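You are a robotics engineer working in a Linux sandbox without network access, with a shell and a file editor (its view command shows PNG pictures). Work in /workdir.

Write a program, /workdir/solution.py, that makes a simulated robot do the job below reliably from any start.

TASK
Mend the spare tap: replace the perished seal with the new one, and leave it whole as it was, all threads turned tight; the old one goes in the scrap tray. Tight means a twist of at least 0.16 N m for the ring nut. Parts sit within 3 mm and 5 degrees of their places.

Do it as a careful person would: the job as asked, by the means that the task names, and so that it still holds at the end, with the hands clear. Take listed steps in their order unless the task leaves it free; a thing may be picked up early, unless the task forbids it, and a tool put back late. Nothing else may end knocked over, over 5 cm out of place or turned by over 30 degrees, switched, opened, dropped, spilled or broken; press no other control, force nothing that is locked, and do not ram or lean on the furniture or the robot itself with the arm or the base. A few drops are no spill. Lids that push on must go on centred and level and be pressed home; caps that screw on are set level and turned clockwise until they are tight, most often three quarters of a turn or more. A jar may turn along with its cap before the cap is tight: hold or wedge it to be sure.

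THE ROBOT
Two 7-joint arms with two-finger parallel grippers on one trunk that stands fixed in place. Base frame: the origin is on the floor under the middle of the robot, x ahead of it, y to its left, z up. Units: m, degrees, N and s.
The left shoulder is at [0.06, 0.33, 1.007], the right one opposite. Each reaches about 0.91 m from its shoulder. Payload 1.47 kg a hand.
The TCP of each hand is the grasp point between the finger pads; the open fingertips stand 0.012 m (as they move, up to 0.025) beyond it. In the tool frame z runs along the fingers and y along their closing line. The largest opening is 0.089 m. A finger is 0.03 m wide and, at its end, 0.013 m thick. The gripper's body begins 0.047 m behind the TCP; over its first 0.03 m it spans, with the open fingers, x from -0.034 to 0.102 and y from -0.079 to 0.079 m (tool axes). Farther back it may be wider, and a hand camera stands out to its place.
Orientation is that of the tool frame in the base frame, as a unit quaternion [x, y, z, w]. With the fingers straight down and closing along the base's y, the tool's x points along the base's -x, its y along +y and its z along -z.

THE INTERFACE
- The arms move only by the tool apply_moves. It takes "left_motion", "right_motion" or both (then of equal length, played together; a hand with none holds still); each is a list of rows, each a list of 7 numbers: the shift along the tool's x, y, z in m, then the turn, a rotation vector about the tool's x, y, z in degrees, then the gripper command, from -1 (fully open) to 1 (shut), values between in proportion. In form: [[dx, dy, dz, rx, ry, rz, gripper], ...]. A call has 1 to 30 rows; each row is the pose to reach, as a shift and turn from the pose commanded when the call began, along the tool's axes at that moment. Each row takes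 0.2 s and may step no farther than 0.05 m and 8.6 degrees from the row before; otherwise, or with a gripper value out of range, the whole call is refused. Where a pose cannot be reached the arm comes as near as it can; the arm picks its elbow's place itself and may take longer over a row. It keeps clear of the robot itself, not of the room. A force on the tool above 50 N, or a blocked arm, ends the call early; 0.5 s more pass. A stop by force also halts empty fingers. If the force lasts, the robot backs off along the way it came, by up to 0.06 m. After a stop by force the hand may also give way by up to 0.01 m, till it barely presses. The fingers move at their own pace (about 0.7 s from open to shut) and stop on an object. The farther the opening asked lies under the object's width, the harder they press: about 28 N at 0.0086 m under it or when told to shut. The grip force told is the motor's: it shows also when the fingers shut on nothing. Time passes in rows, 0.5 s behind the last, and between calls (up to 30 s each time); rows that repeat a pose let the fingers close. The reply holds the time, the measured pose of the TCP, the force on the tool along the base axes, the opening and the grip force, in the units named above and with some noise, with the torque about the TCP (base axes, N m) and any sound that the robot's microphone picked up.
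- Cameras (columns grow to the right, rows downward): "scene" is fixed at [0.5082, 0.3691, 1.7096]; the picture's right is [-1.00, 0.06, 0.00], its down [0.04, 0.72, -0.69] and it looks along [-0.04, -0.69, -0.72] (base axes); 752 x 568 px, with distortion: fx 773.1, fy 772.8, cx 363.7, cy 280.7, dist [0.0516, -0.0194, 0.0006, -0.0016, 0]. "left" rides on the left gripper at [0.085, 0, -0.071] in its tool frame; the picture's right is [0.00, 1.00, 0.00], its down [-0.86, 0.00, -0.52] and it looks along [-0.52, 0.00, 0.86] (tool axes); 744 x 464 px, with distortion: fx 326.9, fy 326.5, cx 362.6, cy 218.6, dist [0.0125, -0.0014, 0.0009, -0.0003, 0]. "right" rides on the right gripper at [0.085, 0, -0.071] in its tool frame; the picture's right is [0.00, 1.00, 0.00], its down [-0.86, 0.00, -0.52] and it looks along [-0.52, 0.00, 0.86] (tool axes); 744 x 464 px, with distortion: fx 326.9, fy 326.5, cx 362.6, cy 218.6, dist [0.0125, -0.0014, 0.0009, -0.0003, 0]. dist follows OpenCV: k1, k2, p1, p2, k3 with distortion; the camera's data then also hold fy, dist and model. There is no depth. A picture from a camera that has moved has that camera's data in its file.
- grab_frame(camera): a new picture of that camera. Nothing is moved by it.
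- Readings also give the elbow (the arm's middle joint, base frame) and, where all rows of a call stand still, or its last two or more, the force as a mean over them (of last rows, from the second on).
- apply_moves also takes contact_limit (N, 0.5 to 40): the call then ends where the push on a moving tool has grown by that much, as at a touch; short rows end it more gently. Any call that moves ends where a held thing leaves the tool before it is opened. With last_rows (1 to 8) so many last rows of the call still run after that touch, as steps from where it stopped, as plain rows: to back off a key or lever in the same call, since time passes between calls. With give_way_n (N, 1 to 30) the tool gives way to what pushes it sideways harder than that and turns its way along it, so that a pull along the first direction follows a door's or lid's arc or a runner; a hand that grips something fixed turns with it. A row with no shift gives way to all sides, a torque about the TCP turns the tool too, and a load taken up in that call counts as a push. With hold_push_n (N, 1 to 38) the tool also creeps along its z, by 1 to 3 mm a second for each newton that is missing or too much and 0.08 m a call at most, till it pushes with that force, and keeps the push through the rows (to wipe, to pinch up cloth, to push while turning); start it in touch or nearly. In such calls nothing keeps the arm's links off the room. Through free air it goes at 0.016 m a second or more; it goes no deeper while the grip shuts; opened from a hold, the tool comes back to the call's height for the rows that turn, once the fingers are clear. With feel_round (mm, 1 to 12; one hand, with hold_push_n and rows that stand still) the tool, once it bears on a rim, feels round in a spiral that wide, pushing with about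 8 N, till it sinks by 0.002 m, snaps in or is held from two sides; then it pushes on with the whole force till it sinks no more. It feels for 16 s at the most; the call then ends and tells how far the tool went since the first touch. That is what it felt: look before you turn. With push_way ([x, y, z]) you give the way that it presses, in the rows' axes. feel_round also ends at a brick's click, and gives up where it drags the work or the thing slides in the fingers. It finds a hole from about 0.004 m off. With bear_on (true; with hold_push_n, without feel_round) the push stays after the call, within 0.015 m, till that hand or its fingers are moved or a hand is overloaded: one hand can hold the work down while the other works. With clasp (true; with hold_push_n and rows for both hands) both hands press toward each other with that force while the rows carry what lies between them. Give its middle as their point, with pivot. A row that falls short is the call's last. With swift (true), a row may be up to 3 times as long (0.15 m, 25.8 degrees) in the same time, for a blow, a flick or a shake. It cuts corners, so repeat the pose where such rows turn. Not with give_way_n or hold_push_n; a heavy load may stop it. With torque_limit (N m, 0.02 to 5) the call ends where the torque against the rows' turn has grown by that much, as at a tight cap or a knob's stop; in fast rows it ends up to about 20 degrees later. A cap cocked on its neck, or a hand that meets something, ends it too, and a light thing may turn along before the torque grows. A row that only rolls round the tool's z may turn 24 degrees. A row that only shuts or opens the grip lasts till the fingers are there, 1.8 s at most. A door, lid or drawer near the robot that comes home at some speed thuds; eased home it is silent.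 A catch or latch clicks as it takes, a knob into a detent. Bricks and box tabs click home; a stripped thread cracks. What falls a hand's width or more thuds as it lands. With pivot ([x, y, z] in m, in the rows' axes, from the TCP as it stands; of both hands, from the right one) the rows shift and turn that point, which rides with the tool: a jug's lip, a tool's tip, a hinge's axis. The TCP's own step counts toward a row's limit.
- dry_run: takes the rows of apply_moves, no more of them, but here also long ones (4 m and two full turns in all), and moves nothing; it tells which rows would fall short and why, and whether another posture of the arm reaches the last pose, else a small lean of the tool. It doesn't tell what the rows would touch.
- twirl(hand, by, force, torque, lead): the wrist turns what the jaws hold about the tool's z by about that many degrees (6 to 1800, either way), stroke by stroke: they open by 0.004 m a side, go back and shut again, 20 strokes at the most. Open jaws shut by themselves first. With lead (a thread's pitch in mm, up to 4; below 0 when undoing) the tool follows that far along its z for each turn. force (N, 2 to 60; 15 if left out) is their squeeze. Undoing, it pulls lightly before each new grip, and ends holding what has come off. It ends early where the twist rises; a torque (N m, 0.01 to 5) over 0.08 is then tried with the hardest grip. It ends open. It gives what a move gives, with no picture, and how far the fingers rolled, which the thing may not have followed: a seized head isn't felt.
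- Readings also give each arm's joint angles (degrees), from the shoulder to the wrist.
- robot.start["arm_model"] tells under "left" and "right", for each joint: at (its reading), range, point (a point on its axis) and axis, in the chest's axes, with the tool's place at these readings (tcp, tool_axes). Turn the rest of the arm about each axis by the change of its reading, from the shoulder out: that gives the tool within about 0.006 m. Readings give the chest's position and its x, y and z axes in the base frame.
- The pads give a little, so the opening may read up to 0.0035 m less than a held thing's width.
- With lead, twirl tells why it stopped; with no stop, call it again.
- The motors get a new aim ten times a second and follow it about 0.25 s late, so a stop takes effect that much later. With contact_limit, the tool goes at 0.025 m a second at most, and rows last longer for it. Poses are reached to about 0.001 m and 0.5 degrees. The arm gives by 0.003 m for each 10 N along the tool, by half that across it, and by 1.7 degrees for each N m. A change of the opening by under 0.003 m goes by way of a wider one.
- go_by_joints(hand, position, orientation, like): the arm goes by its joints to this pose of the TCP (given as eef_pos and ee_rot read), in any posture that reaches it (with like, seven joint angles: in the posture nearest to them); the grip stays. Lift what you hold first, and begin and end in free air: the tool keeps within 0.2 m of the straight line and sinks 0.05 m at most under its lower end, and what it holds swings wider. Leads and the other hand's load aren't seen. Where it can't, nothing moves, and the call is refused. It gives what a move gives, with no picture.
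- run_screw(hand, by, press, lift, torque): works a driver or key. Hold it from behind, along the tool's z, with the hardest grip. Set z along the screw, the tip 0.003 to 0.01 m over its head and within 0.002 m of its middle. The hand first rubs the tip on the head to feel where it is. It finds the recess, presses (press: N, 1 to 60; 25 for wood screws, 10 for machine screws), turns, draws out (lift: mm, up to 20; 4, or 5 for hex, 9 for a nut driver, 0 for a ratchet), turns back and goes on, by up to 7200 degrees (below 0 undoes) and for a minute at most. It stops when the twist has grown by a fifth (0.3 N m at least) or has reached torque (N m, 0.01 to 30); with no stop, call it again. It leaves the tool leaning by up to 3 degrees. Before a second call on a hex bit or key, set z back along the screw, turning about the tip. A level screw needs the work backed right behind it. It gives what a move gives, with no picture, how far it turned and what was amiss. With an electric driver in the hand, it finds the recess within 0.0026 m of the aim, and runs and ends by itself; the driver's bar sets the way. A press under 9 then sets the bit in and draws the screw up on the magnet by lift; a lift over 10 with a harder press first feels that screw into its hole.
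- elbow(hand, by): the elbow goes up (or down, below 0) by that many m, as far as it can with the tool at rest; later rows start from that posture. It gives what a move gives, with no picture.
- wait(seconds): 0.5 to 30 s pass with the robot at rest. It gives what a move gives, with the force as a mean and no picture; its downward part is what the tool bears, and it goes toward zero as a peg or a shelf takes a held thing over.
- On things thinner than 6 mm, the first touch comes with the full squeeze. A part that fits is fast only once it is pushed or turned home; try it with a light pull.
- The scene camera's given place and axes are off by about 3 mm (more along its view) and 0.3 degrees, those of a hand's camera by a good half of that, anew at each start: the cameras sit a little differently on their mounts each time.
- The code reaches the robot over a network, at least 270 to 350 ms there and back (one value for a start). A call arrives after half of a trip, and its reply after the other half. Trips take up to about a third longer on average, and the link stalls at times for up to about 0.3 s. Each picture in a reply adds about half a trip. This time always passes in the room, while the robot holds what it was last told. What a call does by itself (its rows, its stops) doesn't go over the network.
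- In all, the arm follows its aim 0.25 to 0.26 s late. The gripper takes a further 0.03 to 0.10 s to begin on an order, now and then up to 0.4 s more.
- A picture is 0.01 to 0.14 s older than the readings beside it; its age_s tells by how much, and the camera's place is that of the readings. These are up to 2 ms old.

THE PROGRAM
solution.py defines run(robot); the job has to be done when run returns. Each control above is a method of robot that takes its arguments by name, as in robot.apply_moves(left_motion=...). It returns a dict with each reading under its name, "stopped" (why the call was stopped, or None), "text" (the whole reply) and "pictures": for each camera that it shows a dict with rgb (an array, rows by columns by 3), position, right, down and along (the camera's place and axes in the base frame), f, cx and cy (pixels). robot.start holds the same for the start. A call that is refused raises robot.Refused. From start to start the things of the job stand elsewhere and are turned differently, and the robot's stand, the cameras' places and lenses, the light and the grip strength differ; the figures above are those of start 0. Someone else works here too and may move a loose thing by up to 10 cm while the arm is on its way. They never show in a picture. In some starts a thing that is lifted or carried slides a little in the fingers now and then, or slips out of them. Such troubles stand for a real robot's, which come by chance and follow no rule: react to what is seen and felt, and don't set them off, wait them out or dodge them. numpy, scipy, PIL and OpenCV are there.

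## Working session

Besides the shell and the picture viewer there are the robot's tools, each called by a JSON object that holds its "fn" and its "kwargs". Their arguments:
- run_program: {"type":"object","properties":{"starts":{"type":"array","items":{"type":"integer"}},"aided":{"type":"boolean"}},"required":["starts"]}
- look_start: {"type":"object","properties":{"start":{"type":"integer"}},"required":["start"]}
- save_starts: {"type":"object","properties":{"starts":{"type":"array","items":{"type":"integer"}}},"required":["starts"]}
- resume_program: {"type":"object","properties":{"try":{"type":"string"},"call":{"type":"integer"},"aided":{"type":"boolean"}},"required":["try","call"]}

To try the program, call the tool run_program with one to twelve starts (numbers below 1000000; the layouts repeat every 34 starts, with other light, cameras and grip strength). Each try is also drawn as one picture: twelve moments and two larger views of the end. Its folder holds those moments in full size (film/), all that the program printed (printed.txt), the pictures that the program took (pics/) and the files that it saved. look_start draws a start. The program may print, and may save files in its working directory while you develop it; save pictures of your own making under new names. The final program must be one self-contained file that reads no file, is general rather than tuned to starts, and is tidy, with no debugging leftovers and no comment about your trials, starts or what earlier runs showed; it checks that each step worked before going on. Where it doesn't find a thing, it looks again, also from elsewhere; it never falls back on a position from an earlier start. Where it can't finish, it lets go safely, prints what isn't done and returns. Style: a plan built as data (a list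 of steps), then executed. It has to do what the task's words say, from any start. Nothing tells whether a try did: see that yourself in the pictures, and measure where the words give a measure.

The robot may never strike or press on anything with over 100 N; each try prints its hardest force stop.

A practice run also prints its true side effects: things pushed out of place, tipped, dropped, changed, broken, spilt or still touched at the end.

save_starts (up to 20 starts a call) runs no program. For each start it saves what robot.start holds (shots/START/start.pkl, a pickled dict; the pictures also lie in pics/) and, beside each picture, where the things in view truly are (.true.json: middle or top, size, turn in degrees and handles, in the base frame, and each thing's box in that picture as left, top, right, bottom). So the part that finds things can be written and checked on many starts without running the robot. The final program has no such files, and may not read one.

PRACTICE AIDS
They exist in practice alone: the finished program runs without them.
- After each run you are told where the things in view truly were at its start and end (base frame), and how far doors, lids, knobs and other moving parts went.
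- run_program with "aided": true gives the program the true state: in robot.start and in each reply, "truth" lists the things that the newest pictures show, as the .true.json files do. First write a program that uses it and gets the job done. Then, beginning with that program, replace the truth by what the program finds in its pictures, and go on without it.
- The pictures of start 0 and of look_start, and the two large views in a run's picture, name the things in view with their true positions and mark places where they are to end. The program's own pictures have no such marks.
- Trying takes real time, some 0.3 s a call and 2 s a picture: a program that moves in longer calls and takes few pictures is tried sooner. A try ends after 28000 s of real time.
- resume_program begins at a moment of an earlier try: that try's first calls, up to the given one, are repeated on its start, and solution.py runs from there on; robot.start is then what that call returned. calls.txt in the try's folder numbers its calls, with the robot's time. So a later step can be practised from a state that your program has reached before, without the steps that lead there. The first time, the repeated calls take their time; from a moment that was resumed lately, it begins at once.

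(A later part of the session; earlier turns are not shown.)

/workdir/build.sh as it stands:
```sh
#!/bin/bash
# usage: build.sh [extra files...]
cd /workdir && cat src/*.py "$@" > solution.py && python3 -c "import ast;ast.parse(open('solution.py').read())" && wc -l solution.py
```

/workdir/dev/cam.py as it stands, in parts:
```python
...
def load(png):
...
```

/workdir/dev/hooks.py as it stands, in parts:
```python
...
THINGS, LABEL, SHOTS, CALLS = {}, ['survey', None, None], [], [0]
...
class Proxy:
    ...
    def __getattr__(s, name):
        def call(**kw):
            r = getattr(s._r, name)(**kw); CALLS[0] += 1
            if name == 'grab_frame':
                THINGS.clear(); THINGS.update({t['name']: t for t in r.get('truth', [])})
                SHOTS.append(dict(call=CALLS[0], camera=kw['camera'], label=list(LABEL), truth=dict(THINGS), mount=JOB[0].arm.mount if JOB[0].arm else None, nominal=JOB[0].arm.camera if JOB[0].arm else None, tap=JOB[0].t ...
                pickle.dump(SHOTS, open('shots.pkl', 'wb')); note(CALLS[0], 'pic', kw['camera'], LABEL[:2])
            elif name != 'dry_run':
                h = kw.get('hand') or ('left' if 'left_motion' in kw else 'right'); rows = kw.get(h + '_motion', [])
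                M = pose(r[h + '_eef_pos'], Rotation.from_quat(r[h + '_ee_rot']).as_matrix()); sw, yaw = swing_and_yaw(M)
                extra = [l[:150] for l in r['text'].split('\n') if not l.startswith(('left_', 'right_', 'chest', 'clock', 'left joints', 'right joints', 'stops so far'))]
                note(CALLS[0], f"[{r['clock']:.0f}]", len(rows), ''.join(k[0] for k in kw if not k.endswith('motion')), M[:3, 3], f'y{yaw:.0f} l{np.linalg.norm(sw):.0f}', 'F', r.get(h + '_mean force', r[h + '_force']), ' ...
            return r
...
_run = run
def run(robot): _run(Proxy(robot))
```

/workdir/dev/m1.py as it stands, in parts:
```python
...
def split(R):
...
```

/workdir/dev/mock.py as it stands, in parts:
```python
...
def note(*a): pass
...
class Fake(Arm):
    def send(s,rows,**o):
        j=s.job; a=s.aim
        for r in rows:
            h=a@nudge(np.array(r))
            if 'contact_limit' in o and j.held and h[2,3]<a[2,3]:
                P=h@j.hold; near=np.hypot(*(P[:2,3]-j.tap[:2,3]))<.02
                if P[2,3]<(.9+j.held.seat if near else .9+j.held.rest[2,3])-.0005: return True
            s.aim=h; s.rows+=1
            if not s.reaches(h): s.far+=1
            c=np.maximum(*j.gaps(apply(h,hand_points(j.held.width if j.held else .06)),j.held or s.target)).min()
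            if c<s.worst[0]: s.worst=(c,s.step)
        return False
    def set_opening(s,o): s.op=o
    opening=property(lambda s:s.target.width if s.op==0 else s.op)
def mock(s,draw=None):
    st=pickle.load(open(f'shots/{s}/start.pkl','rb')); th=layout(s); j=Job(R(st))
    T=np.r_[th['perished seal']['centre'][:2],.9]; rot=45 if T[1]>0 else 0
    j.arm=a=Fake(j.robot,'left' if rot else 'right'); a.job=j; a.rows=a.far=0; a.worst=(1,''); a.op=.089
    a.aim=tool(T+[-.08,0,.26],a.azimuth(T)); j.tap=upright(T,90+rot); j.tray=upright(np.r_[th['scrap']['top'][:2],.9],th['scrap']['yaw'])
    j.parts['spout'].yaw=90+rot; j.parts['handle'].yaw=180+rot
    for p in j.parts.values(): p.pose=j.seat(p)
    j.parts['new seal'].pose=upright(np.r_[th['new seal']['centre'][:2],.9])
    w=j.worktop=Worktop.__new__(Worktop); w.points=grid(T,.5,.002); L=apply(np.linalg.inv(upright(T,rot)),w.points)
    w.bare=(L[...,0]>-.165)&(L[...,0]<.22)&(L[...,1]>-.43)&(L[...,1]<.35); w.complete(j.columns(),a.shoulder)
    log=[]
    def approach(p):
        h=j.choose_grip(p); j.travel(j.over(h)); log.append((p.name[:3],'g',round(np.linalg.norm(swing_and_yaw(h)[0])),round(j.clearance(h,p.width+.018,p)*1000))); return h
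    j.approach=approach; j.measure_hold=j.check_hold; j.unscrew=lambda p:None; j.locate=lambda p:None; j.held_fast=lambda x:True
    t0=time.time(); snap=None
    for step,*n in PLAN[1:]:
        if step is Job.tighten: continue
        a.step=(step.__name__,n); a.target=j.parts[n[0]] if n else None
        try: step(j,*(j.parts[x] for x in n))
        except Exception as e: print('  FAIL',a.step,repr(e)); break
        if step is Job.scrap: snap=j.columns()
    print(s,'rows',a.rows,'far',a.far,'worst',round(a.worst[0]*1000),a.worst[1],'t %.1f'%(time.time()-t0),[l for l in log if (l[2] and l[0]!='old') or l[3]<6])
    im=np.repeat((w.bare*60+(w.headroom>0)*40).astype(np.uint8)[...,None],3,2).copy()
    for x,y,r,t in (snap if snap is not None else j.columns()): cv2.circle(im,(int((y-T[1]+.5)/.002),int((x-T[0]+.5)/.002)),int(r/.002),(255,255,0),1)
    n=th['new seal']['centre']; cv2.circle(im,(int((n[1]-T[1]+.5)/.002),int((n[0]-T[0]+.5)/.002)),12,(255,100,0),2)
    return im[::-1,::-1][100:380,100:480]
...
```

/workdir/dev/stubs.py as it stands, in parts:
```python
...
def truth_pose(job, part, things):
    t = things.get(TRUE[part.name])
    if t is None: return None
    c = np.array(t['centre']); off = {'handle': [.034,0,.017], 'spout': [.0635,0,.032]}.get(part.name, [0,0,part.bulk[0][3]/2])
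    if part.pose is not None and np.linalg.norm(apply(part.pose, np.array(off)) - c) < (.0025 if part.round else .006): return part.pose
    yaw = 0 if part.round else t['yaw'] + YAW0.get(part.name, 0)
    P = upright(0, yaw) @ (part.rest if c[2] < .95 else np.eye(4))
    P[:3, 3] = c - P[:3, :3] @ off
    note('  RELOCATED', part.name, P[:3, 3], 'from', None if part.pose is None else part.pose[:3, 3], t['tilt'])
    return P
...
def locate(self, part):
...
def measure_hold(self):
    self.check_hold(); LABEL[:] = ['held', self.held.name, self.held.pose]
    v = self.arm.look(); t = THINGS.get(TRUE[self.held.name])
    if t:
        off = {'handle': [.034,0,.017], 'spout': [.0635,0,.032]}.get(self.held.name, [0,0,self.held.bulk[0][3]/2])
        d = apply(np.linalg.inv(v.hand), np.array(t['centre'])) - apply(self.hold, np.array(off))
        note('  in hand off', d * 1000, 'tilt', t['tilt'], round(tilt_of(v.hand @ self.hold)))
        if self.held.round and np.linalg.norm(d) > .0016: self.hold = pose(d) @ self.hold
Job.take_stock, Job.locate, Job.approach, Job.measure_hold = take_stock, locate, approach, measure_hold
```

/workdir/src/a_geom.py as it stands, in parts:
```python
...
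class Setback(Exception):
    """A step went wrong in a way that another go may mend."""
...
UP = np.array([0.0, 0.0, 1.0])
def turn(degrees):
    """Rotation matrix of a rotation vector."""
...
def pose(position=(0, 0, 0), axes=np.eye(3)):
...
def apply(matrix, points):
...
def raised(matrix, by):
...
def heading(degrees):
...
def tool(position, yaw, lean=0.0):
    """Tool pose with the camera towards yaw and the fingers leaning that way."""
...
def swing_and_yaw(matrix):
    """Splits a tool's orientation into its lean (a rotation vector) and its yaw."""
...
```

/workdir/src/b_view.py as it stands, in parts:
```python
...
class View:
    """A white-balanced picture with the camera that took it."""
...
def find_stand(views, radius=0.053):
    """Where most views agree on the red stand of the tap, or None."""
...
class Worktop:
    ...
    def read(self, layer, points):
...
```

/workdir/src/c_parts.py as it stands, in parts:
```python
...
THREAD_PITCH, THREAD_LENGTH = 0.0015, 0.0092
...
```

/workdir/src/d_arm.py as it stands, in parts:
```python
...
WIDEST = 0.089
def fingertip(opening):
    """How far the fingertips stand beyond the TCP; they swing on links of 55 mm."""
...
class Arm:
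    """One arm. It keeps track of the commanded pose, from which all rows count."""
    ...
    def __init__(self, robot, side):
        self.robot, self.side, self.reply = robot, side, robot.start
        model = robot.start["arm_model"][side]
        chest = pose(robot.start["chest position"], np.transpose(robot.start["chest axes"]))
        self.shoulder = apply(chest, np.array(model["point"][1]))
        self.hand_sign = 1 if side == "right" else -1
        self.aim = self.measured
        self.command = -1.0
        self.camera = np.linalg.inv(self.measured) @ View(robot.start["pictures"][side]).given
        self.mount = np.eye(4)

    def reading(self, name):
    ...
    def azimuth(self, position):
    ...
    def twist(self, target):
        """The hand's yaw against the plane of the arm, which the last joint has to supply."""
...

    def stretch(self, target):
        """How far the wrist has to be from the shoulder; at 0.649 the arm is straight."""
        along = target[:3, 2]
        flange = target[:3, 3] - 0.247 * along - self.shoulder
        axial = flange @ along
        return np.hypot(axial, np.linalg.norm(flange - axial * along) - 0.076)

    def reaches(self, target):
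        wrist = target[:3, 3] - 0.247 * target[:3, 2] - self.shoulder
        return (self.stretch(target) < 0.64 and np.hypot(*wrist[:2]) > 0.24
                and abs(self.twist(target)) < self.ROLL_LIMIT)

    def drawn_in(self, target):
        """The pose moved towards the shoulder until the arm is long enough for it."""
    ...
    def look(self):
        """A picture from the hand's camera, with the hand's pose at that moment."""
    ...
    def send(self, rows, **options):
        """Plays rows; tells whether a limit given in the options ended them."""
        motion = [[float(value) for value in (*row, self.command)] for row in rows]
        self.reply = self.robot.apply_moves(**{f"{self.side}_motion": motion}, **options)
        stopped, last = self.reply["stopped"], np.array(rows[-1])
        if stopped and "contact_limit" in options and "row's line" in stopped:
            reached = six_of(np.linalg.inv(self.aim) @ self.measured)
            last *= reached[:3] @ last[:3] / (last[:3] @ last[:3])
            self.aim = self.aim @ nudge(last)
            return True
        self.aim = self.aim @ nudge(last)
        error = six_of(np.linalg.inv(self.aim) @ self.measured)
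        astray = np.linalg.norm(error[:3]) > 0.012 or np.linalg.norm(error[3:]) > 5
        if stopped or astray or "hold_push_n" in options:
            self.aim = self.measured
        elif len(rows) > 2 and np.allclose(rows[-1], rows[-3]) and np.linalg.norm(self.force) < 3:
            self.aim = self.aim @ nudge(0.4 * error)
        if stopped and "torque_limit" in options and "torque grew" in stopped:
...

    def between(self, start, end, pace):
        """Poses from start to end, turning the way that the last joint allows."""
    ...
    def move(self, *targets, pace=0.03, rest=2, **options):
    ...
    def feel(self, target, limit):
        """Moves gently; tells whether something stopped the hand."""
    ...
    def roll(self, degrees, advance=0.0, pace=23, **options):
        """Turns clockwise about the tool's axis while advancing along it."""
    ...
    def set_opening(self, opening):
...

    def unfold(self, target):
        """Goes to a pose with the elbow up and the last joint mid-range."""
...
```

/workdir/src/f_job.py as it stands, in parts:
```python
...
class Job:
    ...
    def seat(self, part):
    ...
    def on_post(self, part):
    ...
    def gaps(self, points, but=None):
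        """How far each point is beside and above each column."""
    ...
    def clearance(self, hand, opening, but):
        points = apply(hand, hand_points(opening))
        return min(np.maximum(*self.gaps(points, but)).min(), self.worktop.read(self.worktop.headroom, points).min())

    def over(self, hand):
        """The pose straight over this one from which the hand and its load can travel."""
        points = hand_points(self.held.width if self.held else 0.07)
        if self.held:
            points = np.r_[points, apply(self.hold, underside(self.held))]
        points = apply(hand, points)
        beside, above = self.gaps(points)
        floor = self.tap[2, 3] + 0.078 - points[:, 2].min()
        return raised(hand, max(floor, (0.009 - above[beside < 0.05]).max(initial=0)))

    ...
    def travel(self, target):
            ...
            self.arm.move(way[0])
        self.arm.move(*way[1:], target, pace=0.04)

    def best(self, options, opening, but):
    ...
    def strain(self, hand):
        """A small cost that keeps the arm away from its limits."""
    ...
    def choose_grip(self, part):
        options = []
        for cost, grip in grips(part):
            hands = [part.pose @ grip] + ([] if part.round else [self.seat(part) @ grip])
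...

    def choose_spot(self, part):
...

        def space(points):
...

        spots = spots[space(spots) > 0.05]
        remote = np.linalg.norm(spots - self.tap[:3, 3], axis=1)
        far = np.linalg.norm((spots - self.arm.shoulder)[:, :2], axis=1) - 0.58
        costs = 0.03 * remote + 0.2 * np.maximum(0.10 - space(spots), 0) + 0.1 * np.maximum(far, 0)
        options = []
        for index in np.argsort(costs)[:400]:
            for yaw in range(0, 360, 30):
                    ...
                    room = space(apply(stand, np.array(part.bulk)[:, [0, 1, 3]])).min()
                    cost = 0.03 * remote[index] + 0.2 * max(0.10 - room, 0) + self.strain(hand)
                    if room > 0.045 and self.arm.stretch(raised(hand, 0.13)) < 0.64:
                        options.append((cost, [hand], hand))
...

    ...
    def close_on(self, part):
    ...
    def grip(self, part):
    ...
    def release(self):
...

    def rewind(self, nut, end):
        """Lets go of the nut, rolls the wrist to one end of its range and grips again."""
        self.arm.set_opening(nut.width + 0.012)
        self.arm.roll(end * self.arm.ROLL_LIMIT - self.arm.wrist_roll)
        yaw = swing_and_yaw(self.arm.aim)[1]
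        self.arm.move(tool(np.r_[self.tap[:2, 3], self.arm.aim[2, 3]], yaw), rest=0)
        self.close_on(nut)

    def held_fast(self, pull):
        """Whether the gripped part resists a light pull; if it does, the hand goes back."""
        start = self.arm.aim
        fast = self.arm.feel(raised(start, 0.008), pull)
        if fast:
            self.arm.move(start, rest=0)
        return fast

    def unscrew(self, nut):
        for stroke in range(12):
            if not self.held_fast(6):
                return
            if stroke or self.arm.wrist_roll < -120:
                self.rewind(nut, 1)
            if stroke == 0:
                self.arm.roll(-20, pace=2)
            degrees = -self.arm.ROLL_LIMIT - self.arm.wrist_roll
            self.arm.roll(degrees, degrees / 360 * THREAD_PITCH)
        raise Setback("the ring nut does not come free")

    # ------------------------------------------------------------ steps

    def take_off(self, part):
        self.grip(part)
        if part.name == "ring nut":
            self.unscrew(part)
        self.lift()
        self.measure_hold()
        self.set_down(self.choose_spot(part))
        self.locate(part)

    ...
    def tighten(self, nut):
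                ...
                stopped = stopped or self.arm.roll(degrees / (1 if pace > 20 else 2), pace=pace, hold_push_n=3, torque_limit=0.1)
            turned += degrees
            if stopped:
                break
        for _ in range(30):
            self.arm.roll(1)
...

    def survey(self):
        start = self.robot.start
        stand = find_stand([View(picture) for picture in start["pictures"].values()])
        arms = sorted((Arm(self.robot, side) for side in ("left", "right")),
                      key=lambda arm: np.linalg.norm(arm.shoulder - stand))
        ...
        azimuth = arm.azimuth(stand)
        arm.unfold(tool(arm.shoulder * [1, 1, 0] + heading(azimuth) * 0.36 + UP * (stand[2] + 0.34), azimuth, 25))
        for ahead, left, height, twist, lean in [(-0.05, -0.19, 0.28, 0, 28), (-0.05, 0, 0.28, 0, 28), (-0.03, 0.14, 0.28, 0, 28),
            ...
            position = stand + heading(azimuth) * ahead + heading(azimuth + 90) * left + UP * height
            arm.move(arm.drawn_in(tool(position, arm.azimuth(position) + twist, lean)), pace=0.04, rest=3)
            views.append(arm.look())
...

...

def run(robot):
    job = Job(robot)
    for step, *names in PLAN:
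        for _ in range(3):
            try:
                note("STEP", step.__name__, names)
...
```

View /workdir/runs/014_start58/film.png

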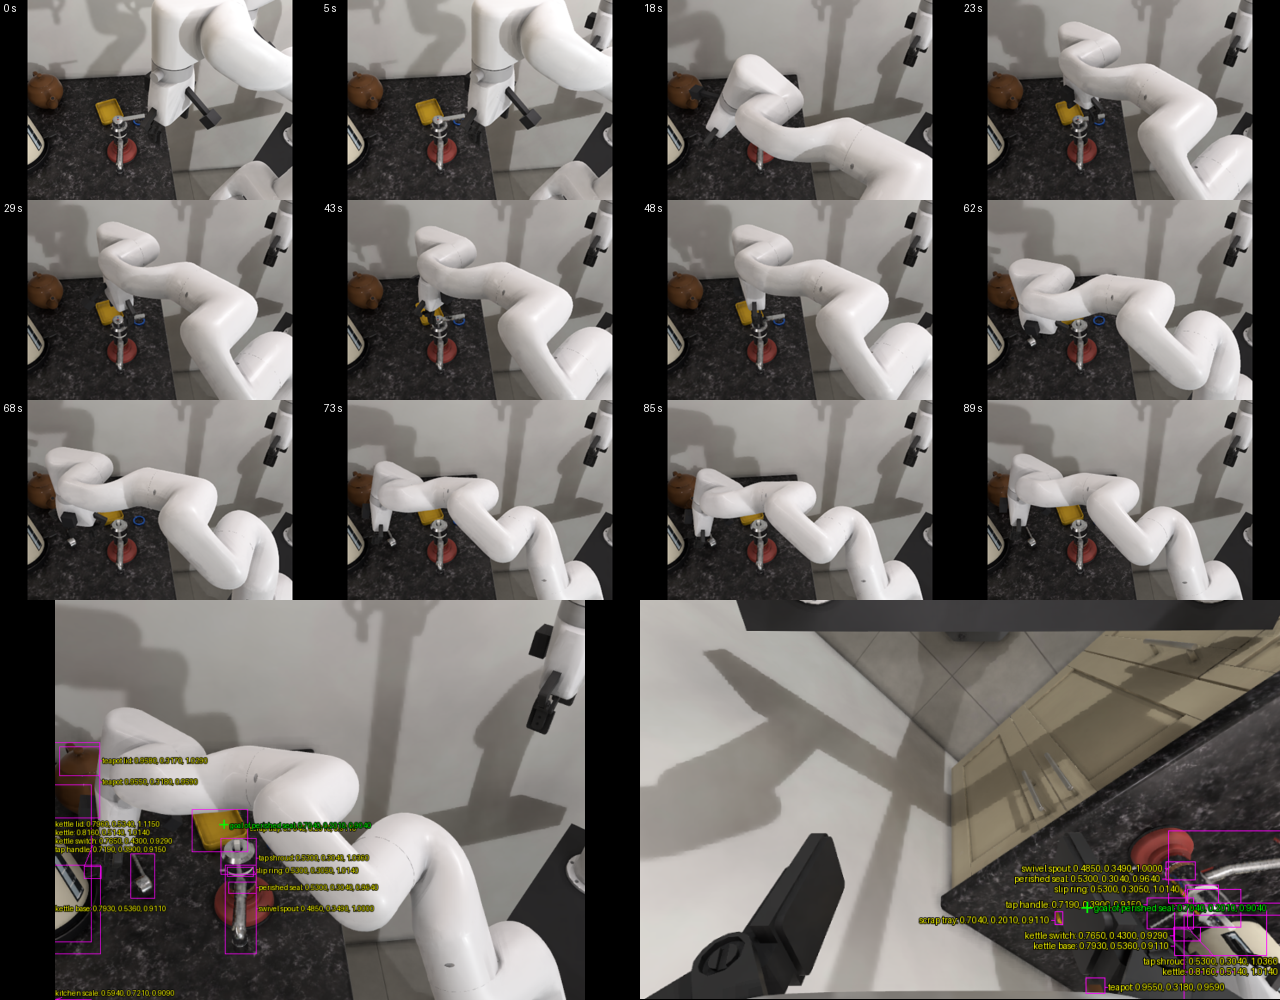

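```bash
cd /workdir && python3 - <<'E'
s=open('src/d_arm.py').read()
old=s[s.index('    def unfold'):]
new='''    def change_posture(self, target, like):
        orientation = Rotation.from_matrix(target[:3, :3]).as_quat()
        self.reply = self.robot.go_by_joints(hand=self.side, position=target[:3, 3].tolist(),
                                             orientation=orientation.tolist(), like=[float(q) for q in like])
        self.aim = self.measured
        if self.reply["stopped"]:
            raise Setback(self.reply["stopped"])

    def unfold(self, target):
        """Goes to a pose with the elbow up and the last joint mid-range."""
        self.change_posture(target, [self.hand_sign * self.azimuth(target[:3, 3]) + 25, -20, -25, 100, 0, 90, 0])

    def tuck(self):
        """Brings the elbow back in when it has wandered outwards."""
        joints = self.reading("joint angles")
        if joints[2] > 4:
            self.change_posture(self.aim, joints + np.array([0.8, 0, -1, 0, 0, 0, 0]) * (joints[2] + 20))


'''
s=s.replace(old,new)
s=s.replace('''    def stretch(self, target):
        """How far the wrist has to be from the shoulder; at 0.649 the arm is straight."""
        along = target[:3, 2]
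        flange = target[:3, 3] - 0.247 * along - self.shoulder
        axial = flange @ along
        return np.hypot(axial, np.linalg.norm(flange - axial * along) - 0.076)

    def reaches(self, target):
        wrist = target[:3, 3] - 0.247 * target[:3, 2] - self.shoulder
        return (self.stretch(target) < 0.64 and np.hypot(*wrist[:2]) > 0.24
                and abs(self.twist(target)) < self.ROLL_LIMIT)
''','''    def wrist(self, target):
        """The wrist's centre: behind the hand and set off towards the shoulder."""
        along = target[:3, 2]
        behind = target[:3, 3] - 0.247 * along
        aside = np.cross(np.cross(along, self.shoulder - behind), along)
        return behind + 0.076 * aside / np.linalg.norm(aside)

    def stretch(self, target):
        """How far the wrist has to be from the shoulder; at 0.649 the arm is straight."""
        return np.linalg.norm(self.wrist(target) - self.shoulder)

    def reaches(self, target):
        wrist = self.wrist(target) - self.shoulder
        return (np.linalg.norm(wrist) < 0.64 and np.hypot(*wrist[:2]) > 0.17
                and abs(self.twist(target)) < self.ROLL_LIMIT)
''')
s=s.replace("astray = np.linalg.norm(error[:3]) > 0.012 or np.linalg.norm(error[3:]) > 5","astray = np.linalg.norm(error[:3]) > 0.012 or np.linalg.norm(error[3:]) > 5")
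open('src/d_arm.py','w').write(s)

s=open('src/f_job.py').read()
s=s.replace('''        return min(np.maximum(*self.gaps(points, but)).min(), self.worktop.read(self.worktop.headroom, points).min())
''','''        forearm = self.arm.wrist(hand) + heading(self.arm.azimuth(hand[:3, 3]) - 90 * self.arm.hand_sign) * 0.11
        unknown = self.worktop.read(self.worktop.headroom, np.r_[points, [forearm]]).min() - 0.01
        return min(np.maximum(*self.gaps(points, but)).min(), unknown)
''')
s=s.replace('''        self.arm.move(*way[1:], target, pace=0.04)
''','''        if self.arm.azimuth(target[:3, 3]) * self.arm.hand_sign < 15:
            self.arm.tuck()
        self.arm.move(*way[1:], target, pace=0.02 if self.held else 0.04)
''')
old=s[s.index('        spots = spots[space(spots) > 0.05]'):s.index('        options = []\n        for index in')]
new='''        spots = spots[space(spots) > 0.05]
        far = np.linalg.norm((spots - self.arm.shoulder)[:, :2], axis=1) - 0.58
        costs = (0.05 * np.linalg.norm(spots - self.tap[:3, 3], axis=1) + 0.1 * np.maximum(far, 0)
                 + 0.1 * np.maximum(0.15 - self.worktop.read(self.worktop.footing, spots), 0))
'''
s=s.replace(old,new)
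s=s.replace("for index in np.argsort(costs)[:400]:","for index in np.argsort(costs + 0.15 * np.maximum(0.09 - space(spots), 0))[:400]:")
s=s.replace("cost = 0.03 * remote[index] + 0.2 * max(0.10 - room, 0) + self.strain(hand)","cost = costs[index] + 0.15 * max(0.09 - room, 0) + 0.5 * self.strain(hand)")
s=s.replace("if room > 0.045 and self.arm.stretch(raised(hand, 0.13)) < 0.64:","if room > 0.045 and self.arm.stretch(raised(hand, 0.15)) < 0.635:")
old=s[s.index('    def rewind'):s.index('    # ------------------------------------------------------------ steps')]
new='''    def rewind(self, nut, end):
        """Lets go of the nut, rolls the wrist to one end of its range and grips again."""
        self.arm.set_opening(nut.width + 0.012)
        self.arm.roll(end * self.arm.ROLL_LIMIT - self.arm.wrist_roll)
        nut.pose[:2, 3] = self.tap[:2, 3]
        self.arm.move(tool(nut.pose[:3, 3] + UP * (nut.bite + fingertip(nut.width)), swing_and_yaw(self.arm.aim)[1]))
        self.close_on(nut)
        self.hold = np.linalg.inv(self.arm.aim) @ nut.pose

    def held_fast(self, pull):
        """Whether the gripped part resists a light pull."""
        return self.arm.feel(raised(self.arm.aim, 0.008), pull)

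    def unscrew(self, nut):
        for stroke in range(12):
            if not self.held_fast(6):
                return
            self.rewind(nut, 1)
            if stroke == 0:
                self.arm.roll(-20, pace=2)
            degrees = -self.arm.ROLL_LIMIT - self.arm.wrist_roll
            self.arm.roll(degrees, degrees / 360 * THREAD_PITCH)
            nut.pose = raised(nut.pose, -degrees / 360 * THREAD_PITCH)
        raise Setback("the ring nut does not come free")

'''
s=s.replace(old,new)
s=s.replace('''            turned += degrees
''','''            turned += degrees
            nut.pose = self.arm.aim @ self.hold
            note("nut z", nut.pose[2, 3])
''')
s=s.replace('''        if self.held:
            self.release()
        else:
            self.arm.set_opening(min(self.arm.opening + 0.02, WIDEST))
            self.arm.move(self.over(self.arm.aim))
''','''        if self.held and self.arm.opening > self.held.width - 0.008:
            raise SystemExit
        if self.held:
            self.held.pose, self.held = self.arm.aim @ self.hold, None
        self.arm.set_opening(0.07)
        self.arm.move(self.over(self.arm.aim))
''')
s=s.replace('''    def take_off(self, part):
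        self.grip(part)
''','''    def take_off(self, part):
        if not self.on_post(part) or part.pose[2, 3] > self.seat(part)[2, 3] + 0.012:
            self.locate(part)
            if not self.on_post(part):
                return
        self.grip(part)
''')
open('src/f_job.py','w').write(s)
s=open('dev/stubs.py').read()
s=s.replace('''    note('  RELOCATED',''','''    if 15 < t['tilt'] < (165 if part.name in ('new seal', 'old seal', 'ring nut', 'slip ring') else 999):
        print('TIPPED', part.name, c, t['tilt']); LABEL[0] = 'tipped'
        for yaw in 0, 90, -90:
            p = np.r_[c[:2], 1.13]; job.arm.move(raised(job.arm.aim, 1.13 - job.arm.aim[2, 3]), job.arm.drawn_in(tool(p, job.arm.azimuth(p) + yaw))); job.arm.look()
        raise SystemExit
    print('moved', part.name, CALLS[0], c, t['tilt'])
    note('  RELOCATED',''')
s=s.replace("if self.held.round and np.linalg.norm(d) > .0016: self.hold = pose(d) @ self.hold","if np.linalg.norm(d) > (.0016 if self.held.round else .004): self.hold = pose(d) @ self.hold; print('slid', self.held.name, CALLS[0], (d * 1000).round(1), t['tilt'])")
open('dev/stubs.py','w').write(s)
s=open('dev/hooks.py').read()
s=s.replace("def run(robot): _run(Proxy(robot))","""def run(robot):
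    try: _run(Proxy(robot))
    except SystemExit: print('exit')
    except Exception as e:
        import traceback; note(traceback.format_exc()); print('CRASH', repr(e)[:150])""")
s=s.replace("np.round(r[h + '_joint angles']).astype(int)[[2, 3, 6]]","np.round(r[h + '_joint angles']).astype(int)[[1, 2, 6]], 'e', round(r[h + '_elbow'][1], 2)")
open('dev/hooks.py','w').write(s)
E
sed -i 's/def set_opening(s,o): s.op=o/def set_opening(s,o): s.op=o\n    def tuck(s): pass/' dev/mock.py; python3 dev/mock.py 8 33 10 24 7| cut -c1-200; ./build.sh dev/hooks.py dev/stubs.py
```

```text
8 rows 1109 far 0 worst 1 ('put_on', ['slip ring']) t 23.4 [('spo', 'g', 7, 16)]
33 rows 1191 far 0 worst 1 ('put_on', ['slip ring']) t 21.3 [('spo', 'g', 7, 12)]
10 rows 1147 far 0 worst 1 ('put_on', ['slip ring']) t 20.8 [('spo', 'g', 11, 12), ('spo', 'g', 14, 20)]
24 rows 1181 far 0 worst 1 ('put_on', ['slip ring']) t 38.8 [('spo', 'g', 14, 30)]
7 rows 1097 far 0 worst 2 ('put_on', ['slip ring']) t 28.5 [('spo', 'g', 7, 16)]
920 solution.py
```

{"fn": "run_program", "kwargs": {"starts": [35,44,67], "aided": true}}

```text
start 35: the program ran to its end; ended at 11 s after 3 calls; force stops 0; side effects: none; picture: runs/015_start35/film.png
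truly, at the start (base frame, m): new seal middle [0.368, -0.105, 0.904], turned -77.0 degrees; swivel spout middle [0.49, 0.004, 1.0], turned -90.0 degrees; slip ring middle [0.49, -0.059, 1.014], turned -90.0 degrees; tap shroud middle [0.49, -0.06, 1.036], turned -90.0 degrees; tap handle middle [0.456, -0.06, 1.07], turned -90.0 degrees; perished seal middle [0.49, -0.06, 0.964], turned -90.0 degrees; scrap top [0.509, -0.217, 0.904], turned 146.0 degrees
truly, at the end (base frame, m): new seal middle [0.368, -0.105, 0.904], turned -77.0 degrees; swivel spout middle [0.49, 0.004, 1.0], turned -90.0 degrees; slip ring middle [0.49, -0.059, 1.014], turned -90.0 degrees; tap shroud middle [0.49, -0.06, 1.036], turned -90.0 degrees; tap handle middle [0.456, -0.06, 1.07], turned -90.0 degrees; perished seal middle [0.49, -0.06, 0.964], turned -90.0 degrees; scrap top [0.509, -0.217, 0.904], turned 146.0 degrees; scrap tray middle [0.509, -0.217, 0.911], turned 146.0 degrees
survey [] stopped (right hand): the arm was blocked (forearm on something outside); the commanded pose is now the measured one
CRASH TypeError("'NoneType' object is not subscriptable")

start 44: the program ran to its end; ended at 10 s after 3 calls; force stops 0; side effects: none; picture: runs/015_start44/film.png
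truly, at the start (base frame, m): new seal middle [0.545, 0.072, 0.904], turned -40.0 degrees; swivel spout middle [0.59, 0.004, 1.0], turned -90.0 degrees; slip ring middle [0.59, -0.059, 1.014], turned -90.0 degrees; tap shroud middle [0.59, -0.06, 1.036], turned -90.0 degrees; tap handle middle [0.556, -0.06, 1.07], turned -90.0 degrees; perished seal middle [0.59, -0.06, 0.964], turned -90.0 degrees; scrap top [0.615, -0.27, 0.904], turned -62.0 degrees
truly, at the end (base frame, m): new seal middle [0.545, 0.072, 0.904], turned -40.0 degrees; swivel spout middle [0.59, 0.004, 1.0], turned -90.0 degrees; slip ring middle [0.59, -0.059, 1.014], turned -90.0 degrees; tap shroud middle [0.59, -0.06, 1.036], turned -90.0 degrees; tap handle middle [0.556, -0.06, 1.07], turned -90.0 degrees; perished seal middle [0.59, -0.06, 0.964], turned -90.0 degrees; scrap top [0.615, -0.27, 0.904], turned -62.0 degrees
survey [] stopped (right hand): the arm was blocked (forearm on something outside); the commanded pose is now the measured one
CRASH TypeError("'NoneType' object is not subscriptable")

start 67: the program ran to its end; ended at 11 s after 3 calls; force stops 0; side effects: none; picture: runs/015_start67/film.png
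truly, at the start (base frame, m): new seal middle [0.561, -0.353, 0.904], turned 134.0 degrees; swivel spout middle [0.54, 0.004, 1.0], turned -90.0 degrees; slip ring middle [0.54, -0.059, 1.014], turned -90.0 degrees; tap shroud middle [0.54, -0.06, 1.036], turned -90.0 degrees; tap handle middle [0.506, -0.06, 1.07], turned -90.0 degrees; perished seal middle [0.54, -0.06, 0.964], turned -90.0 degrees; scrap top [0.581, -0.234, 0.904], turned -77.0 degrees; scrap tray middle [0.581, -0.234, 0.911], turned -77.0 degrees
truly, at the end (base frame, m): new seal middle [0.561, -0.353, 0.904], turned 134.0 degrees; swivel spout middle [0.54, 0.004, 1.0], turned -90.0 degrees; slip ring middle [0.54, -0.059, 1.014], turned -90.0 degrees; tap shroud middle [0.54, -0.06, 1.036], turned -90.0 degrees; tap handle middle [0.506, -0.06, 1.07], turned -90.0 degrees; perished seal middle [0.54, -0.06, 0.964], turned -90.0 degrees; scrap top [0.581, -0.234, 0.904], turned -77.0 degrees
survey [] stopped (right hand): the arm was blocked (forearm on something outside); the commanded pose is now the measured one
CRASH TypeError("'NoneType' object is not subscriptable")
```

```bash
cd /workdir && head -5 runs/015_start35/log.txt | cut -c1-330; head -4 runs/015_start44/log.txt | cut -c1-330; python3 dev/mont.py /tmp/m.png 2 700 runs/015_start35/film/*11*.png runs/015_start35/film/*0[48]*.png; ls runs/015_start35/film
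```

```text
STEP survey []
1 [7] 9  [0.3332 0.3956 1.2421] y-120 l0 F [0.6, -0.6, 0.6] T -0.02 op 0.0887 q [ -29  -18 -121] e 0.38
2 [10] 0 hpol [ 0.2919 -0.1735  1.2732] y143 l6 F [-0.7, 0.3, 0.4] T 0.03 op 0.0887 q [ -28    1 -109] e -0.38 the right forearm leant on something, up to 65 N hardest press of base, trunk or arm so far: 61 N stopped (right hand): the arm was blocked (forearm on something outside); the commanded pose is now the measured one
3 [11] 1  [ 0.2919 -0.1735  1.2732] y143 l6 F [-0.19, -0.12, 0.18] T 0.01 op 0.0701 q [ -28    1 -109] e -0.38 hardest press of base, trunk or arm so far: 61 N
Traceback (most recent call last):
STEP survey []
1 [6] 8  [0.3392 0.3521 1.2421] y-130 l0 F [-0.7, 1.1, -0.9] T 0.0 op 0.089 q [ -29  -17 -123] e 0.39
2 [9] 0 hpol [ 0.3222 -0.1692  1.3007] y115 l10 F [0.5, -0.3, 0.2] T -0.01 op 0.0887 q [-25 -10 -78] e -0.39 the right forearm leant on something, up to 18 N stopped (right hand): the arm was blocked (forearm on something outside); the commanded pose is now the measured one
3 [10] 1  [ 0.3221 -0.1695  1.3011] y115 l10 F [0.23, 0.17, -0.08] T -0.02 op 0.07 q [-25 -10 -78] e -0.39 the right forearm leant on something, up to 14 N
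00_0s.png
01_0s.png
02_0s.png
03_7s.png
04_7s.png
05_7s.png
06_7s.png
07_7s.png
08_7s.png
09_11s.png
10_11s.png
11_11s.png
```

View /workdir/runs/015_start35/film.png

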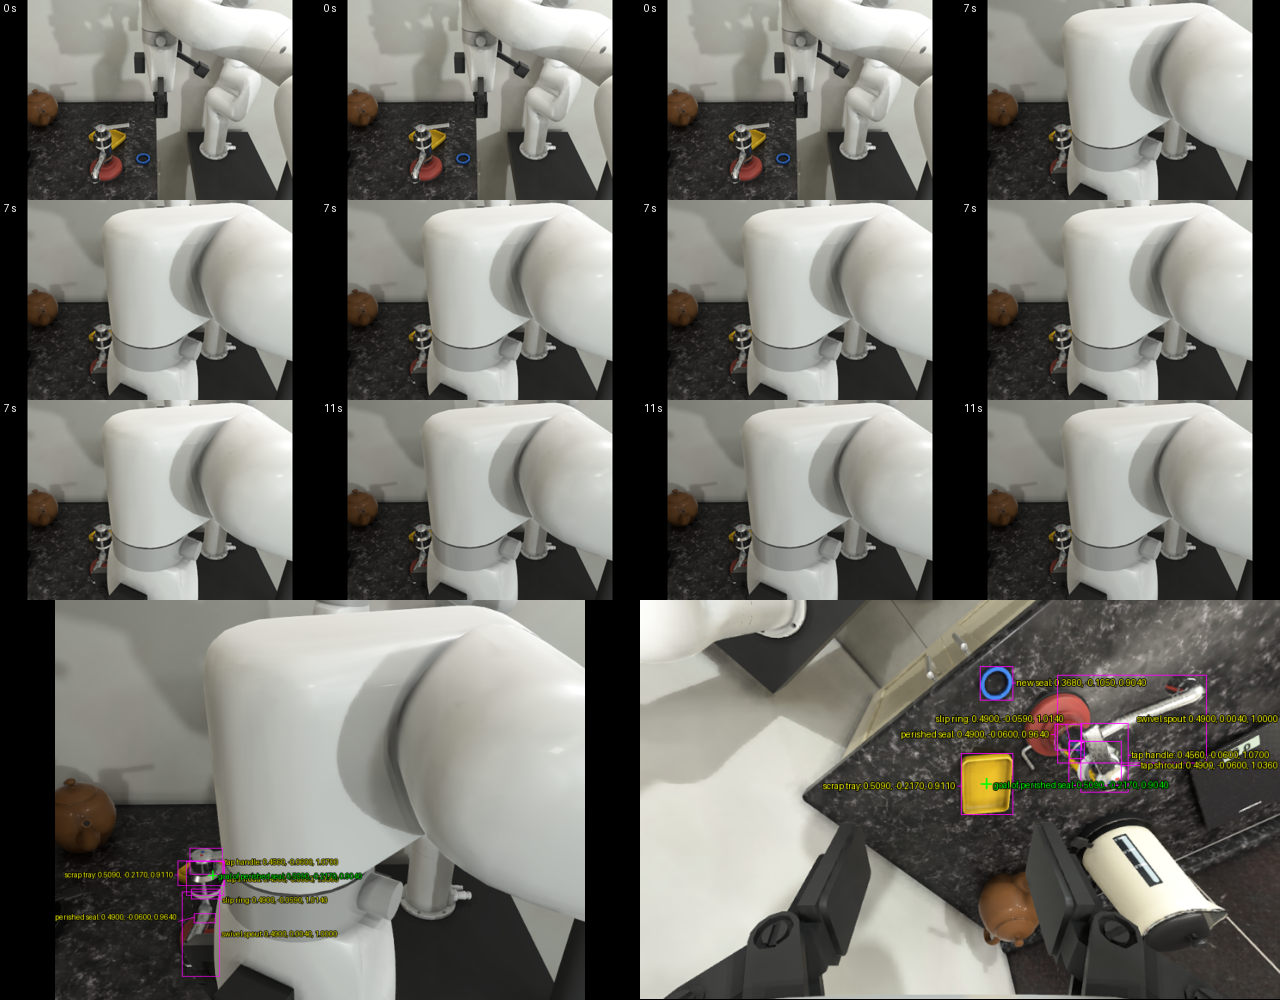

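```bash
cd /workdir && cat > dev/kin.py <<'E'
class Kin:
    def __init__(s,start,side):
        m=start['arm_model'][side]; s.at=np.array(m['at']); s.P=np.array(m['point'])+[0,0,1.007]; s.A=np.array(m['axis']); s.lim=np.array(m['range'])
        s.T=pose(np.array(m['tcp'])+[0,0,1.007],np.transpose(m['tool_axes'])); s.q=s.at.copy(); s.E=np.array(start[side+'_elbow'])
    def fk(s,q):
        M=np.eye(4); P=[];A=[]
        for p,a,d in zip(s.P,s.A,q-s.at):
            P.append(apply(M,p)); A.append(M[:3,:3]@a); R=turn(a*d); M=M@pose(p-R@p,R)
        return M@s.T,np.array(P),np.array(A)
    def ik(s,H,q=None,n=4):
        q=(s.q if q is None else np.array(q,float)).copy()
        for _ in range(n):
            M,P,A=s.fk(q); e=np.r_[H[:3,3]-M[:3,3],cv2.Rodrigues(H[:3,:3]@M[:3,:3].T)[0].ravel()]
            J=np.r_[np.cross(A,M[:3,3]-P).T,A.T]; d=J.T@np.linalg.solve(J@J.T+1e-5*np.eye(6),e); d*=min(1,.3/(abs(d).max()+1e-9))
            q=np.clip(q+np.degrees(d),*s.lim.T)
        s.q=q; s.err=np.linalg.norm(e[:3]); return q
    def elbow(s):
        M,P,A=s.fk(s.q); return P[3],A[3],P[5],A[5]
E
cat > dev/t4.py <<'E'
import re,pickle,glob
exec(open('src/a_geom.py').read()); exec(open('dev/kin.py').read()); exec(open('src/b_view.py').read()); exec(open('src/d_arm.py').read())
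np.set_printoptions(precision=3,suppress=True,linewidth=200)
class R: pass
for run,s in (('014_start35',1),('014_start44',10)):
    st=pickle.load(open(f'shots/{s}/start.pkl','rb')); r=R(); r.start=st; a=Arm(r,'right'); k=Kin(st,'right'); H=None; out=[]
    for l in open(f'runs/{run}/log.txt'):
        m=re.match(r'(\d+) \[\d+\] (\d+) (\w*) \[(.*?)\] y(-?\d+) l(\d+).* q \[(.*?)\]',l)
        if not m or m[1]=='1': continue
        p=np.array(m[4].split(),float); T=tool(p,float(m[5]),float(m[6])); q=np.array(m[7].split(),float)
        if H is None: k.ik(T,[a.azimuth(p),-10,0,80,0,90,0],30)
        else:
            for x in a.between(H,T,.02): k.ik(x)
        H=T; e=k.elbow(); out.append((int(m[1]),round(k.q[2]),int(q[0]),round(k.q[1]),round(float(e[0][1]),2),round(float(e[1][1]),2)))
    print([o for i,o in enumerate(out) if i==0 or o[1:4]!=out[i-1][1:4]][::2]); print(out[-1],k.q,k.elbow())
E
python3 dev/t4.py
```

```text
[(2, 0, 14, -36, -0.4, 0.84), (5, -1, 18, -25, -0.37, 0.84), (9, 5, 33, 1, -0.3, 0.84), (14, 7, 32, 1, -0.3, 0.84), (19, 7, 39, 6, -0.29, 0.84), (23, -9, 19, 31, -0.25, 0.94), (28, -9, 18, 31, -0.25, 0.94), (35, -9, 19, 7, -0.28, 0.85), (39, -25, 2, 24, -0.29, 0.98), (42, -26, 2, 23, -0.29, 0.99), (46, -10, 18, 6, -0.28, 0.85), (51, -9, 19, 6, -0.28, 0.85), (55, -3, 25, 5, -0.29, 0.85), (59, -3, 25, 5, -0.29, 0.85), (63, -16, 10, 6, -0.28, 0.85), (70, -16, 10, 6, -0.28, 0.85), (77, -17, 10, 6, -0.28, 0.85), (84, -17, 9, 6, -0.28, 0.85), (87, -3, 23, 6, -0.29, 0.85), (94, -3, 23, 5, -0.29, 0.85), (96, -3, 23, 7, -0.28, 0.85), (100, -5, 18, 24, -0.19, 0.59), (103, -5, 19, 23, -0.19, 0.59), (107, -14, 11, 6, -0.28, 0.86), (112, -35, -9, 11, -0.32, 0.98)]
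(114, -35, -9, 11, -0.32, 0.98) [ 23.488  10.736 -34.723  99.577   6.667  70.711 -13.871] (array([ 0.161, -0.319,  1.287]), array([ 0.186,  0.977, -0.106]), array([ 0.503, -0.388,  1.252]), array([0.223, 0.975, 0.004]))
[(2, 0, 15, -36, -0.39, 0.89), (5, -1, 25, -7, -0.32, 0.89), (9, -7, 20, 23, -0.25, 0.9), (12, 17, 50, 24, -0.27, 0.85), (16, 25, 55, 31, -0.26, 0.8), (21, 25, 58, 30, -0.27, 0.81), (24, 4, 28, -2, -0.31, 0.91), (27, 4, 28, 2, -0.3, 0.91), (31, 13, 36, 28, -0.26, 0.86), (36, 13, 37, 29, -0.26, 0.86), (41, -1, 25, 18, -0.33, 1.0), (46, 2, 20, 20, -0.34, 1.0)]
(48, 2, 20, 20, -0.34, 1.0) [ -4.451  20.042   2.438  85.119  -0.122  72.99  -21.149] (array([ 0.209, -0.339,  1.264]), array([0.038, 0.999, 0.015]), array([ 0.56 , -0.352,  1.25 ]), array([0.037, 0.999, 0.013]))
```

```bash
cd /workdir && python3 - <<'E'
s=open('src/d_arm.py').read()
s=s.replace('''        model = robot.start["arm_model"][side]
        chest = pose(robot.start["chest position"], np.transpose(robot.start["chest axes"]))
        self.shoulder = apply(chest, np.array(model["point"][1]))
''','''        self.model = {name: np.array(value) for name, value in robot.start["arm_model"][side].items()}
        self.chest = pose(robot.start["chest position"], np.transpose(robot.start["chest axes"]))
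        self.shoulder = apply(self.chest, self.model["point"][1])
''')
old=s[s.index('    def unfold'):]
new='''    def linkage(self, joints):
        """The tool's pose and each joint's point and axis at these readings."""
        model, link, points, axes = self.model, self.chest, [], []
        for point, axis, change in zip(model["point"], model["axis"], joints - model["at"]):
            points.append(apply(link, point))
            axes.append(link[:3, :3] @ axis)
            link = link @ pose(point, turn(axis * change)) @ pose(-point)
        return link @ pose(model["tcp"], model["tool_axes"].T), np.array(points), np.array(axes)

    def follow(self, joints, target, rounds=3):
        """The joints that reach the target with the least movement, as the arm's own control finds them."""
        for _ in range(rounds):
            hand, points, axes = self.linkage(joints)
            error = np.r_[target[:3, 3] - hand[:3, 3], cv2.Rodrigues(target[:3, :3] @ hand[:3, :3].T)[0].ravel()]
            jacobian = np.r_[np.cross(axes, hand[:3, 3] - points).T, axes.T]
            change = np.degrees(jacobian.T @ np.linalg.solve(jacobian @ jacobian.T + 1e-5 * np.eye(6), error))
            joints = joints + change / max(1, abs(change).max() / 15)
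        return joints

    def elbow_out(self, joints, path):
        """How far the elbow will stand out beyond the shoulder along a path."""
        most = -np.inf
        for target in path:
            joints = self.follow(joints, target)
            most = max(most, self.hand_sign * (self.shoulder - self.linkage(joints)[1][3])[1])
        return most

    def tuck(self, *targets):
        """Swivels the elbow so that it stays in on the way to these poses."""
        path = [self.aim]
        for target in targets:
            path += self.between(path[-1], target, 0.05)
        for _ in range(5):
            joints = self.reading("joint angles")
            out = self.elbow_out(joints, path)
            if out < 0.02:
                return
            swivel = np.array([-15, 0, 15, 0, 0, 0, 0])
            others = [self.follow(joints + way * swivel, self.aim, 6) for way in (1, -1)]
            outs = [self.elbow_out(other, path) for other in others]
            if min(outs) > out - 0.005:
                return
            self.change_posture(path[0], others[np.argmin(outs)])

    def unfold(self, target):
        """Goes to a pose with the elbow up and the last joint mid-range."""
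        half = self.hand_sign * self.azimuth(target[:3, 3]) / 2
        self.change_posture(target, self.follow(np.array([half, -15, half, 80, 0, 90, 0]), target, 20))


'''
s=s.replace(old,new); open('src/d_arm.py','w').write(s)
s=open('src/f_job.py').read()
s=s.replace('''        if self.arm.azimuth(target[:3, 3]) * self.arm.hand_sign < 15:
            self.arm.tuck()
''','''        self.arm.tuck(target, raised(target, -0.07))
''')
s=s.replace("heading(azimuth) * 0.36 + UP * (stand[2] + 0.34), azimuth, 25))","heading(azimuth) * 0.40 + UP * (stand[2] + 0.33), azimuth, 12))")
s=s.replace('''            arm.move(arm.drawn_in(tool(position, arm.azimuth(position) + twist, lean)), pace=0.04, rest=3)''','''            target = arm.drawn_in(tool(position, arm.azimuth(position) + twist, lean))
            arm.tuck(target)
            arm.move(target, pace=0.04, rest=3)''')
s=s.replace('''        stand = find_stand([View(picture) for picture in start["pictures"].values()])
''','''        stand = find_stand([View(picture) for picture in start["pictures"].values()])
''')
open('src/f_job.py','w').write(s)
s=open('dev/mock.py').read()
s=s.replace("    def tuck(s): pass\n","""    def reading(s,n): return s.q if n=='joint angles' else Arm.reading(s,n)
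    def change_posture(s,t,like): s.q=np.array(like); s.aim=t; s.tucks+=1
    def look(s): return None
""")
s=s.replace("            s.aim=h; s.rows+=1\n","""            s.aim=h; s.rows+=1; s.q=s.follow(s.q,h); L=s.linkage(s.q); e=s.hand_sign*(s.shoulder-L[1][3])[1]
            if e>s.eo[0]: s.eo=(round(float(e),3),s.step)
            if (s.q<s.model['range'][:,0]).any() or (s.q>s.model['range'][:,1]).any(): s.lim.add((str(s.step),int(np.argmax(np.maximum(s.model['range'][:,0]-s.q,s.q-s.model['range'][:,1])))+1))
            s.ez=min(s.ez,L[1][3][2])
            if j.tap is None: continue
""")
s=s.replace("    a.aim=tool(T+[-.08,0,.26],a.azimuth(T)); j.tap","""    a.tucks=0; a.eo=(0,''); a.lim=set(); a.step='survey'; a.ez=9; azimuth=a.azimuth(T); arm=a; stand=T
    src=open('src/f_job.py').read(); import textwrap; views=[]
    exec(textwrap.dedent(src[src.index('        arm.unfold('):src.index('        arm.mount, level')]),dict(globals(),arm=a,stand=T,azimuth=azimuth,views=[],self=j))
    j.tap""")
s=s.replace("'far',a.far,'worst',round(a.worst[0]*1000),a.worst[1],","'far',a.far,'tucks',a.tucks,a.eo,a.lim,round(a.ez,2),'worst',round(a.worst[0]*1000),")
s=s.replace("if (l[2] and l[0]!='old')","if (l[2] and l[0] not in ('old','spo'))")
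open('dev/mock.py','w').write(s)
E
(python3 dev/mock.py 1 4 10 33 24 > /tmp/o1 2>&1 &) ; python3 dev/mock.py 26 5 19 12 30 2>&1| cut -c1-200; sleep 15; cut -c1-200 /tmp/o1
```

```text
26 rows 1168 far 0 tucks 8 (0.036, ('put_on', ['shroud'])) {("('stand_back', [])", 3)} 1.21 worst 1 t 47.2 []
5 rows 1211 far 0 tucks 4 (0.017, ('put_on', ['shroud'])) set() 1.23 worst 2 t 39.8 [('spo', 'g', 7, 4)]
19 rows 1236 far 0 tucks 4 (0.025, ('put_on', ['handle'])) set() 1.22 worst 2 t 36.1 []
12 rows 1200 far 0 tucks 3 (0.014, ('put_on', ['spout'])) set() 1.23 worst 1 t 33.5 []
30 rows 1266 far 0 tucks 3 (0.021, ('put_on', ['new seal'])) set() 1.24 worst 1 t 35.4 [('new', 'g', 55, 0)]
1 rows 1226 far 0 tucks 5 (0.02, ('scrap', ['old seal'])) set() 1.26 worst 2 t 44.8 []
4 rows 1174 far 0 tucks 8 (0.018, ('scrap', ['old seal'])) {("('stand_back', [])", 3)} 1.18 worst 1 t 43.8 []
10 rows 1214 far 0 tucks 1 (0.006, ('stand_back', [])) set() 1.21 worst 2 t 31.5 []
33 rows 1255 far 0 tucks 1 (0.03, ('scrap', ['old seal'])) set() 1.21 worst 1 t 38.6 []
24 rows 1279 far 0 tucks 9 (0.034, ('scrap', ['old seal'])) set() 1.21 worst 1 t 40.4 []
```

```bash
cd /workdir && python3 - <<'E'
s=open('src/d_arm.py').read()
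old=s[s.index('        for _ in range(5):\n            joints = self.reading'):s.index('    def unfold')]
new='''        now = self.reading("joint angles")
        if self.elbow_out(now, path) < 0.02 and abs(now[2]) < 55:
            return
        swivels = [[now]]
        for way in 1, -1:
            steps = [now]
            for _ in range(5):
                steps = [*steps, self.follow(steps[-1] + way * np.array([-15, 0, 15, 0, 0, 0, 0]), self.aim, 6)]
                swivels.append(steps)
        best = min(swivels, key=lambda steps: max(self.elbow_out(steps[-1], path), 0.005)
                   + 1e-3 * len(steps) + 1e-3 * max(abs(steps[-1][2]) - 40, 0))
        for joints in best[1:]:
            self.change_posture(path[0], joints)

'''
s=s.replace(old,new); open('src/d_arm.py','w').write(s)
E
(python3 dev/mock.py 1 4 33 24 > /tmp/o1 2>&1 &) ; python3 dev/mock.py 26 19 17 22 2>&1| cut -c1-200; sleep 15; cut -c1-200 /tmp/o1; ./build.sh dev/hooks.py dev/stubs.py
```

```text
26 rows 1168 far 0 tucks 7 (0.022, ('scrap', ['old seal'])) set() 1.23 worst 1 t 45.8 []
19 rows 1236 far 0 tucks 8 (0.019, ('scrap', ['old seal'])) set() 1.25 worst 2 t 49.8 []
17 rows 1201 far 0 tucks 3 (0.016, ('scrap', ['old seal'])) set() 1.23 worst 2 t 33.6 []
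22 rows 1268 far 0 tucks 5 (0.019, ('scrap', ['old seal'])) set() 1.24 worst 2 t 34.9 []
1 rows 1226 far 0 tucks 6 (0.02, ('scrap', ['old seal'])) set() 1.26 worst 2 t 44.6 []
4 rows 1174 far 0 tucks 7 (0.018, ('scrap', ['old seal'])) set() 1.18 worst 1 t 50.9 []
33 rows 1255 far 0 tucks 1 (0.03, ('scrap', ['old seal'])) set() 1.21 worst 1 t 35.2 []
24 rows 1279 far 0 tucks 10 (0.034, ('scrap', ['old seal'])) set() 1.21 worst 1 t 48.0 []
962 solution.py
```

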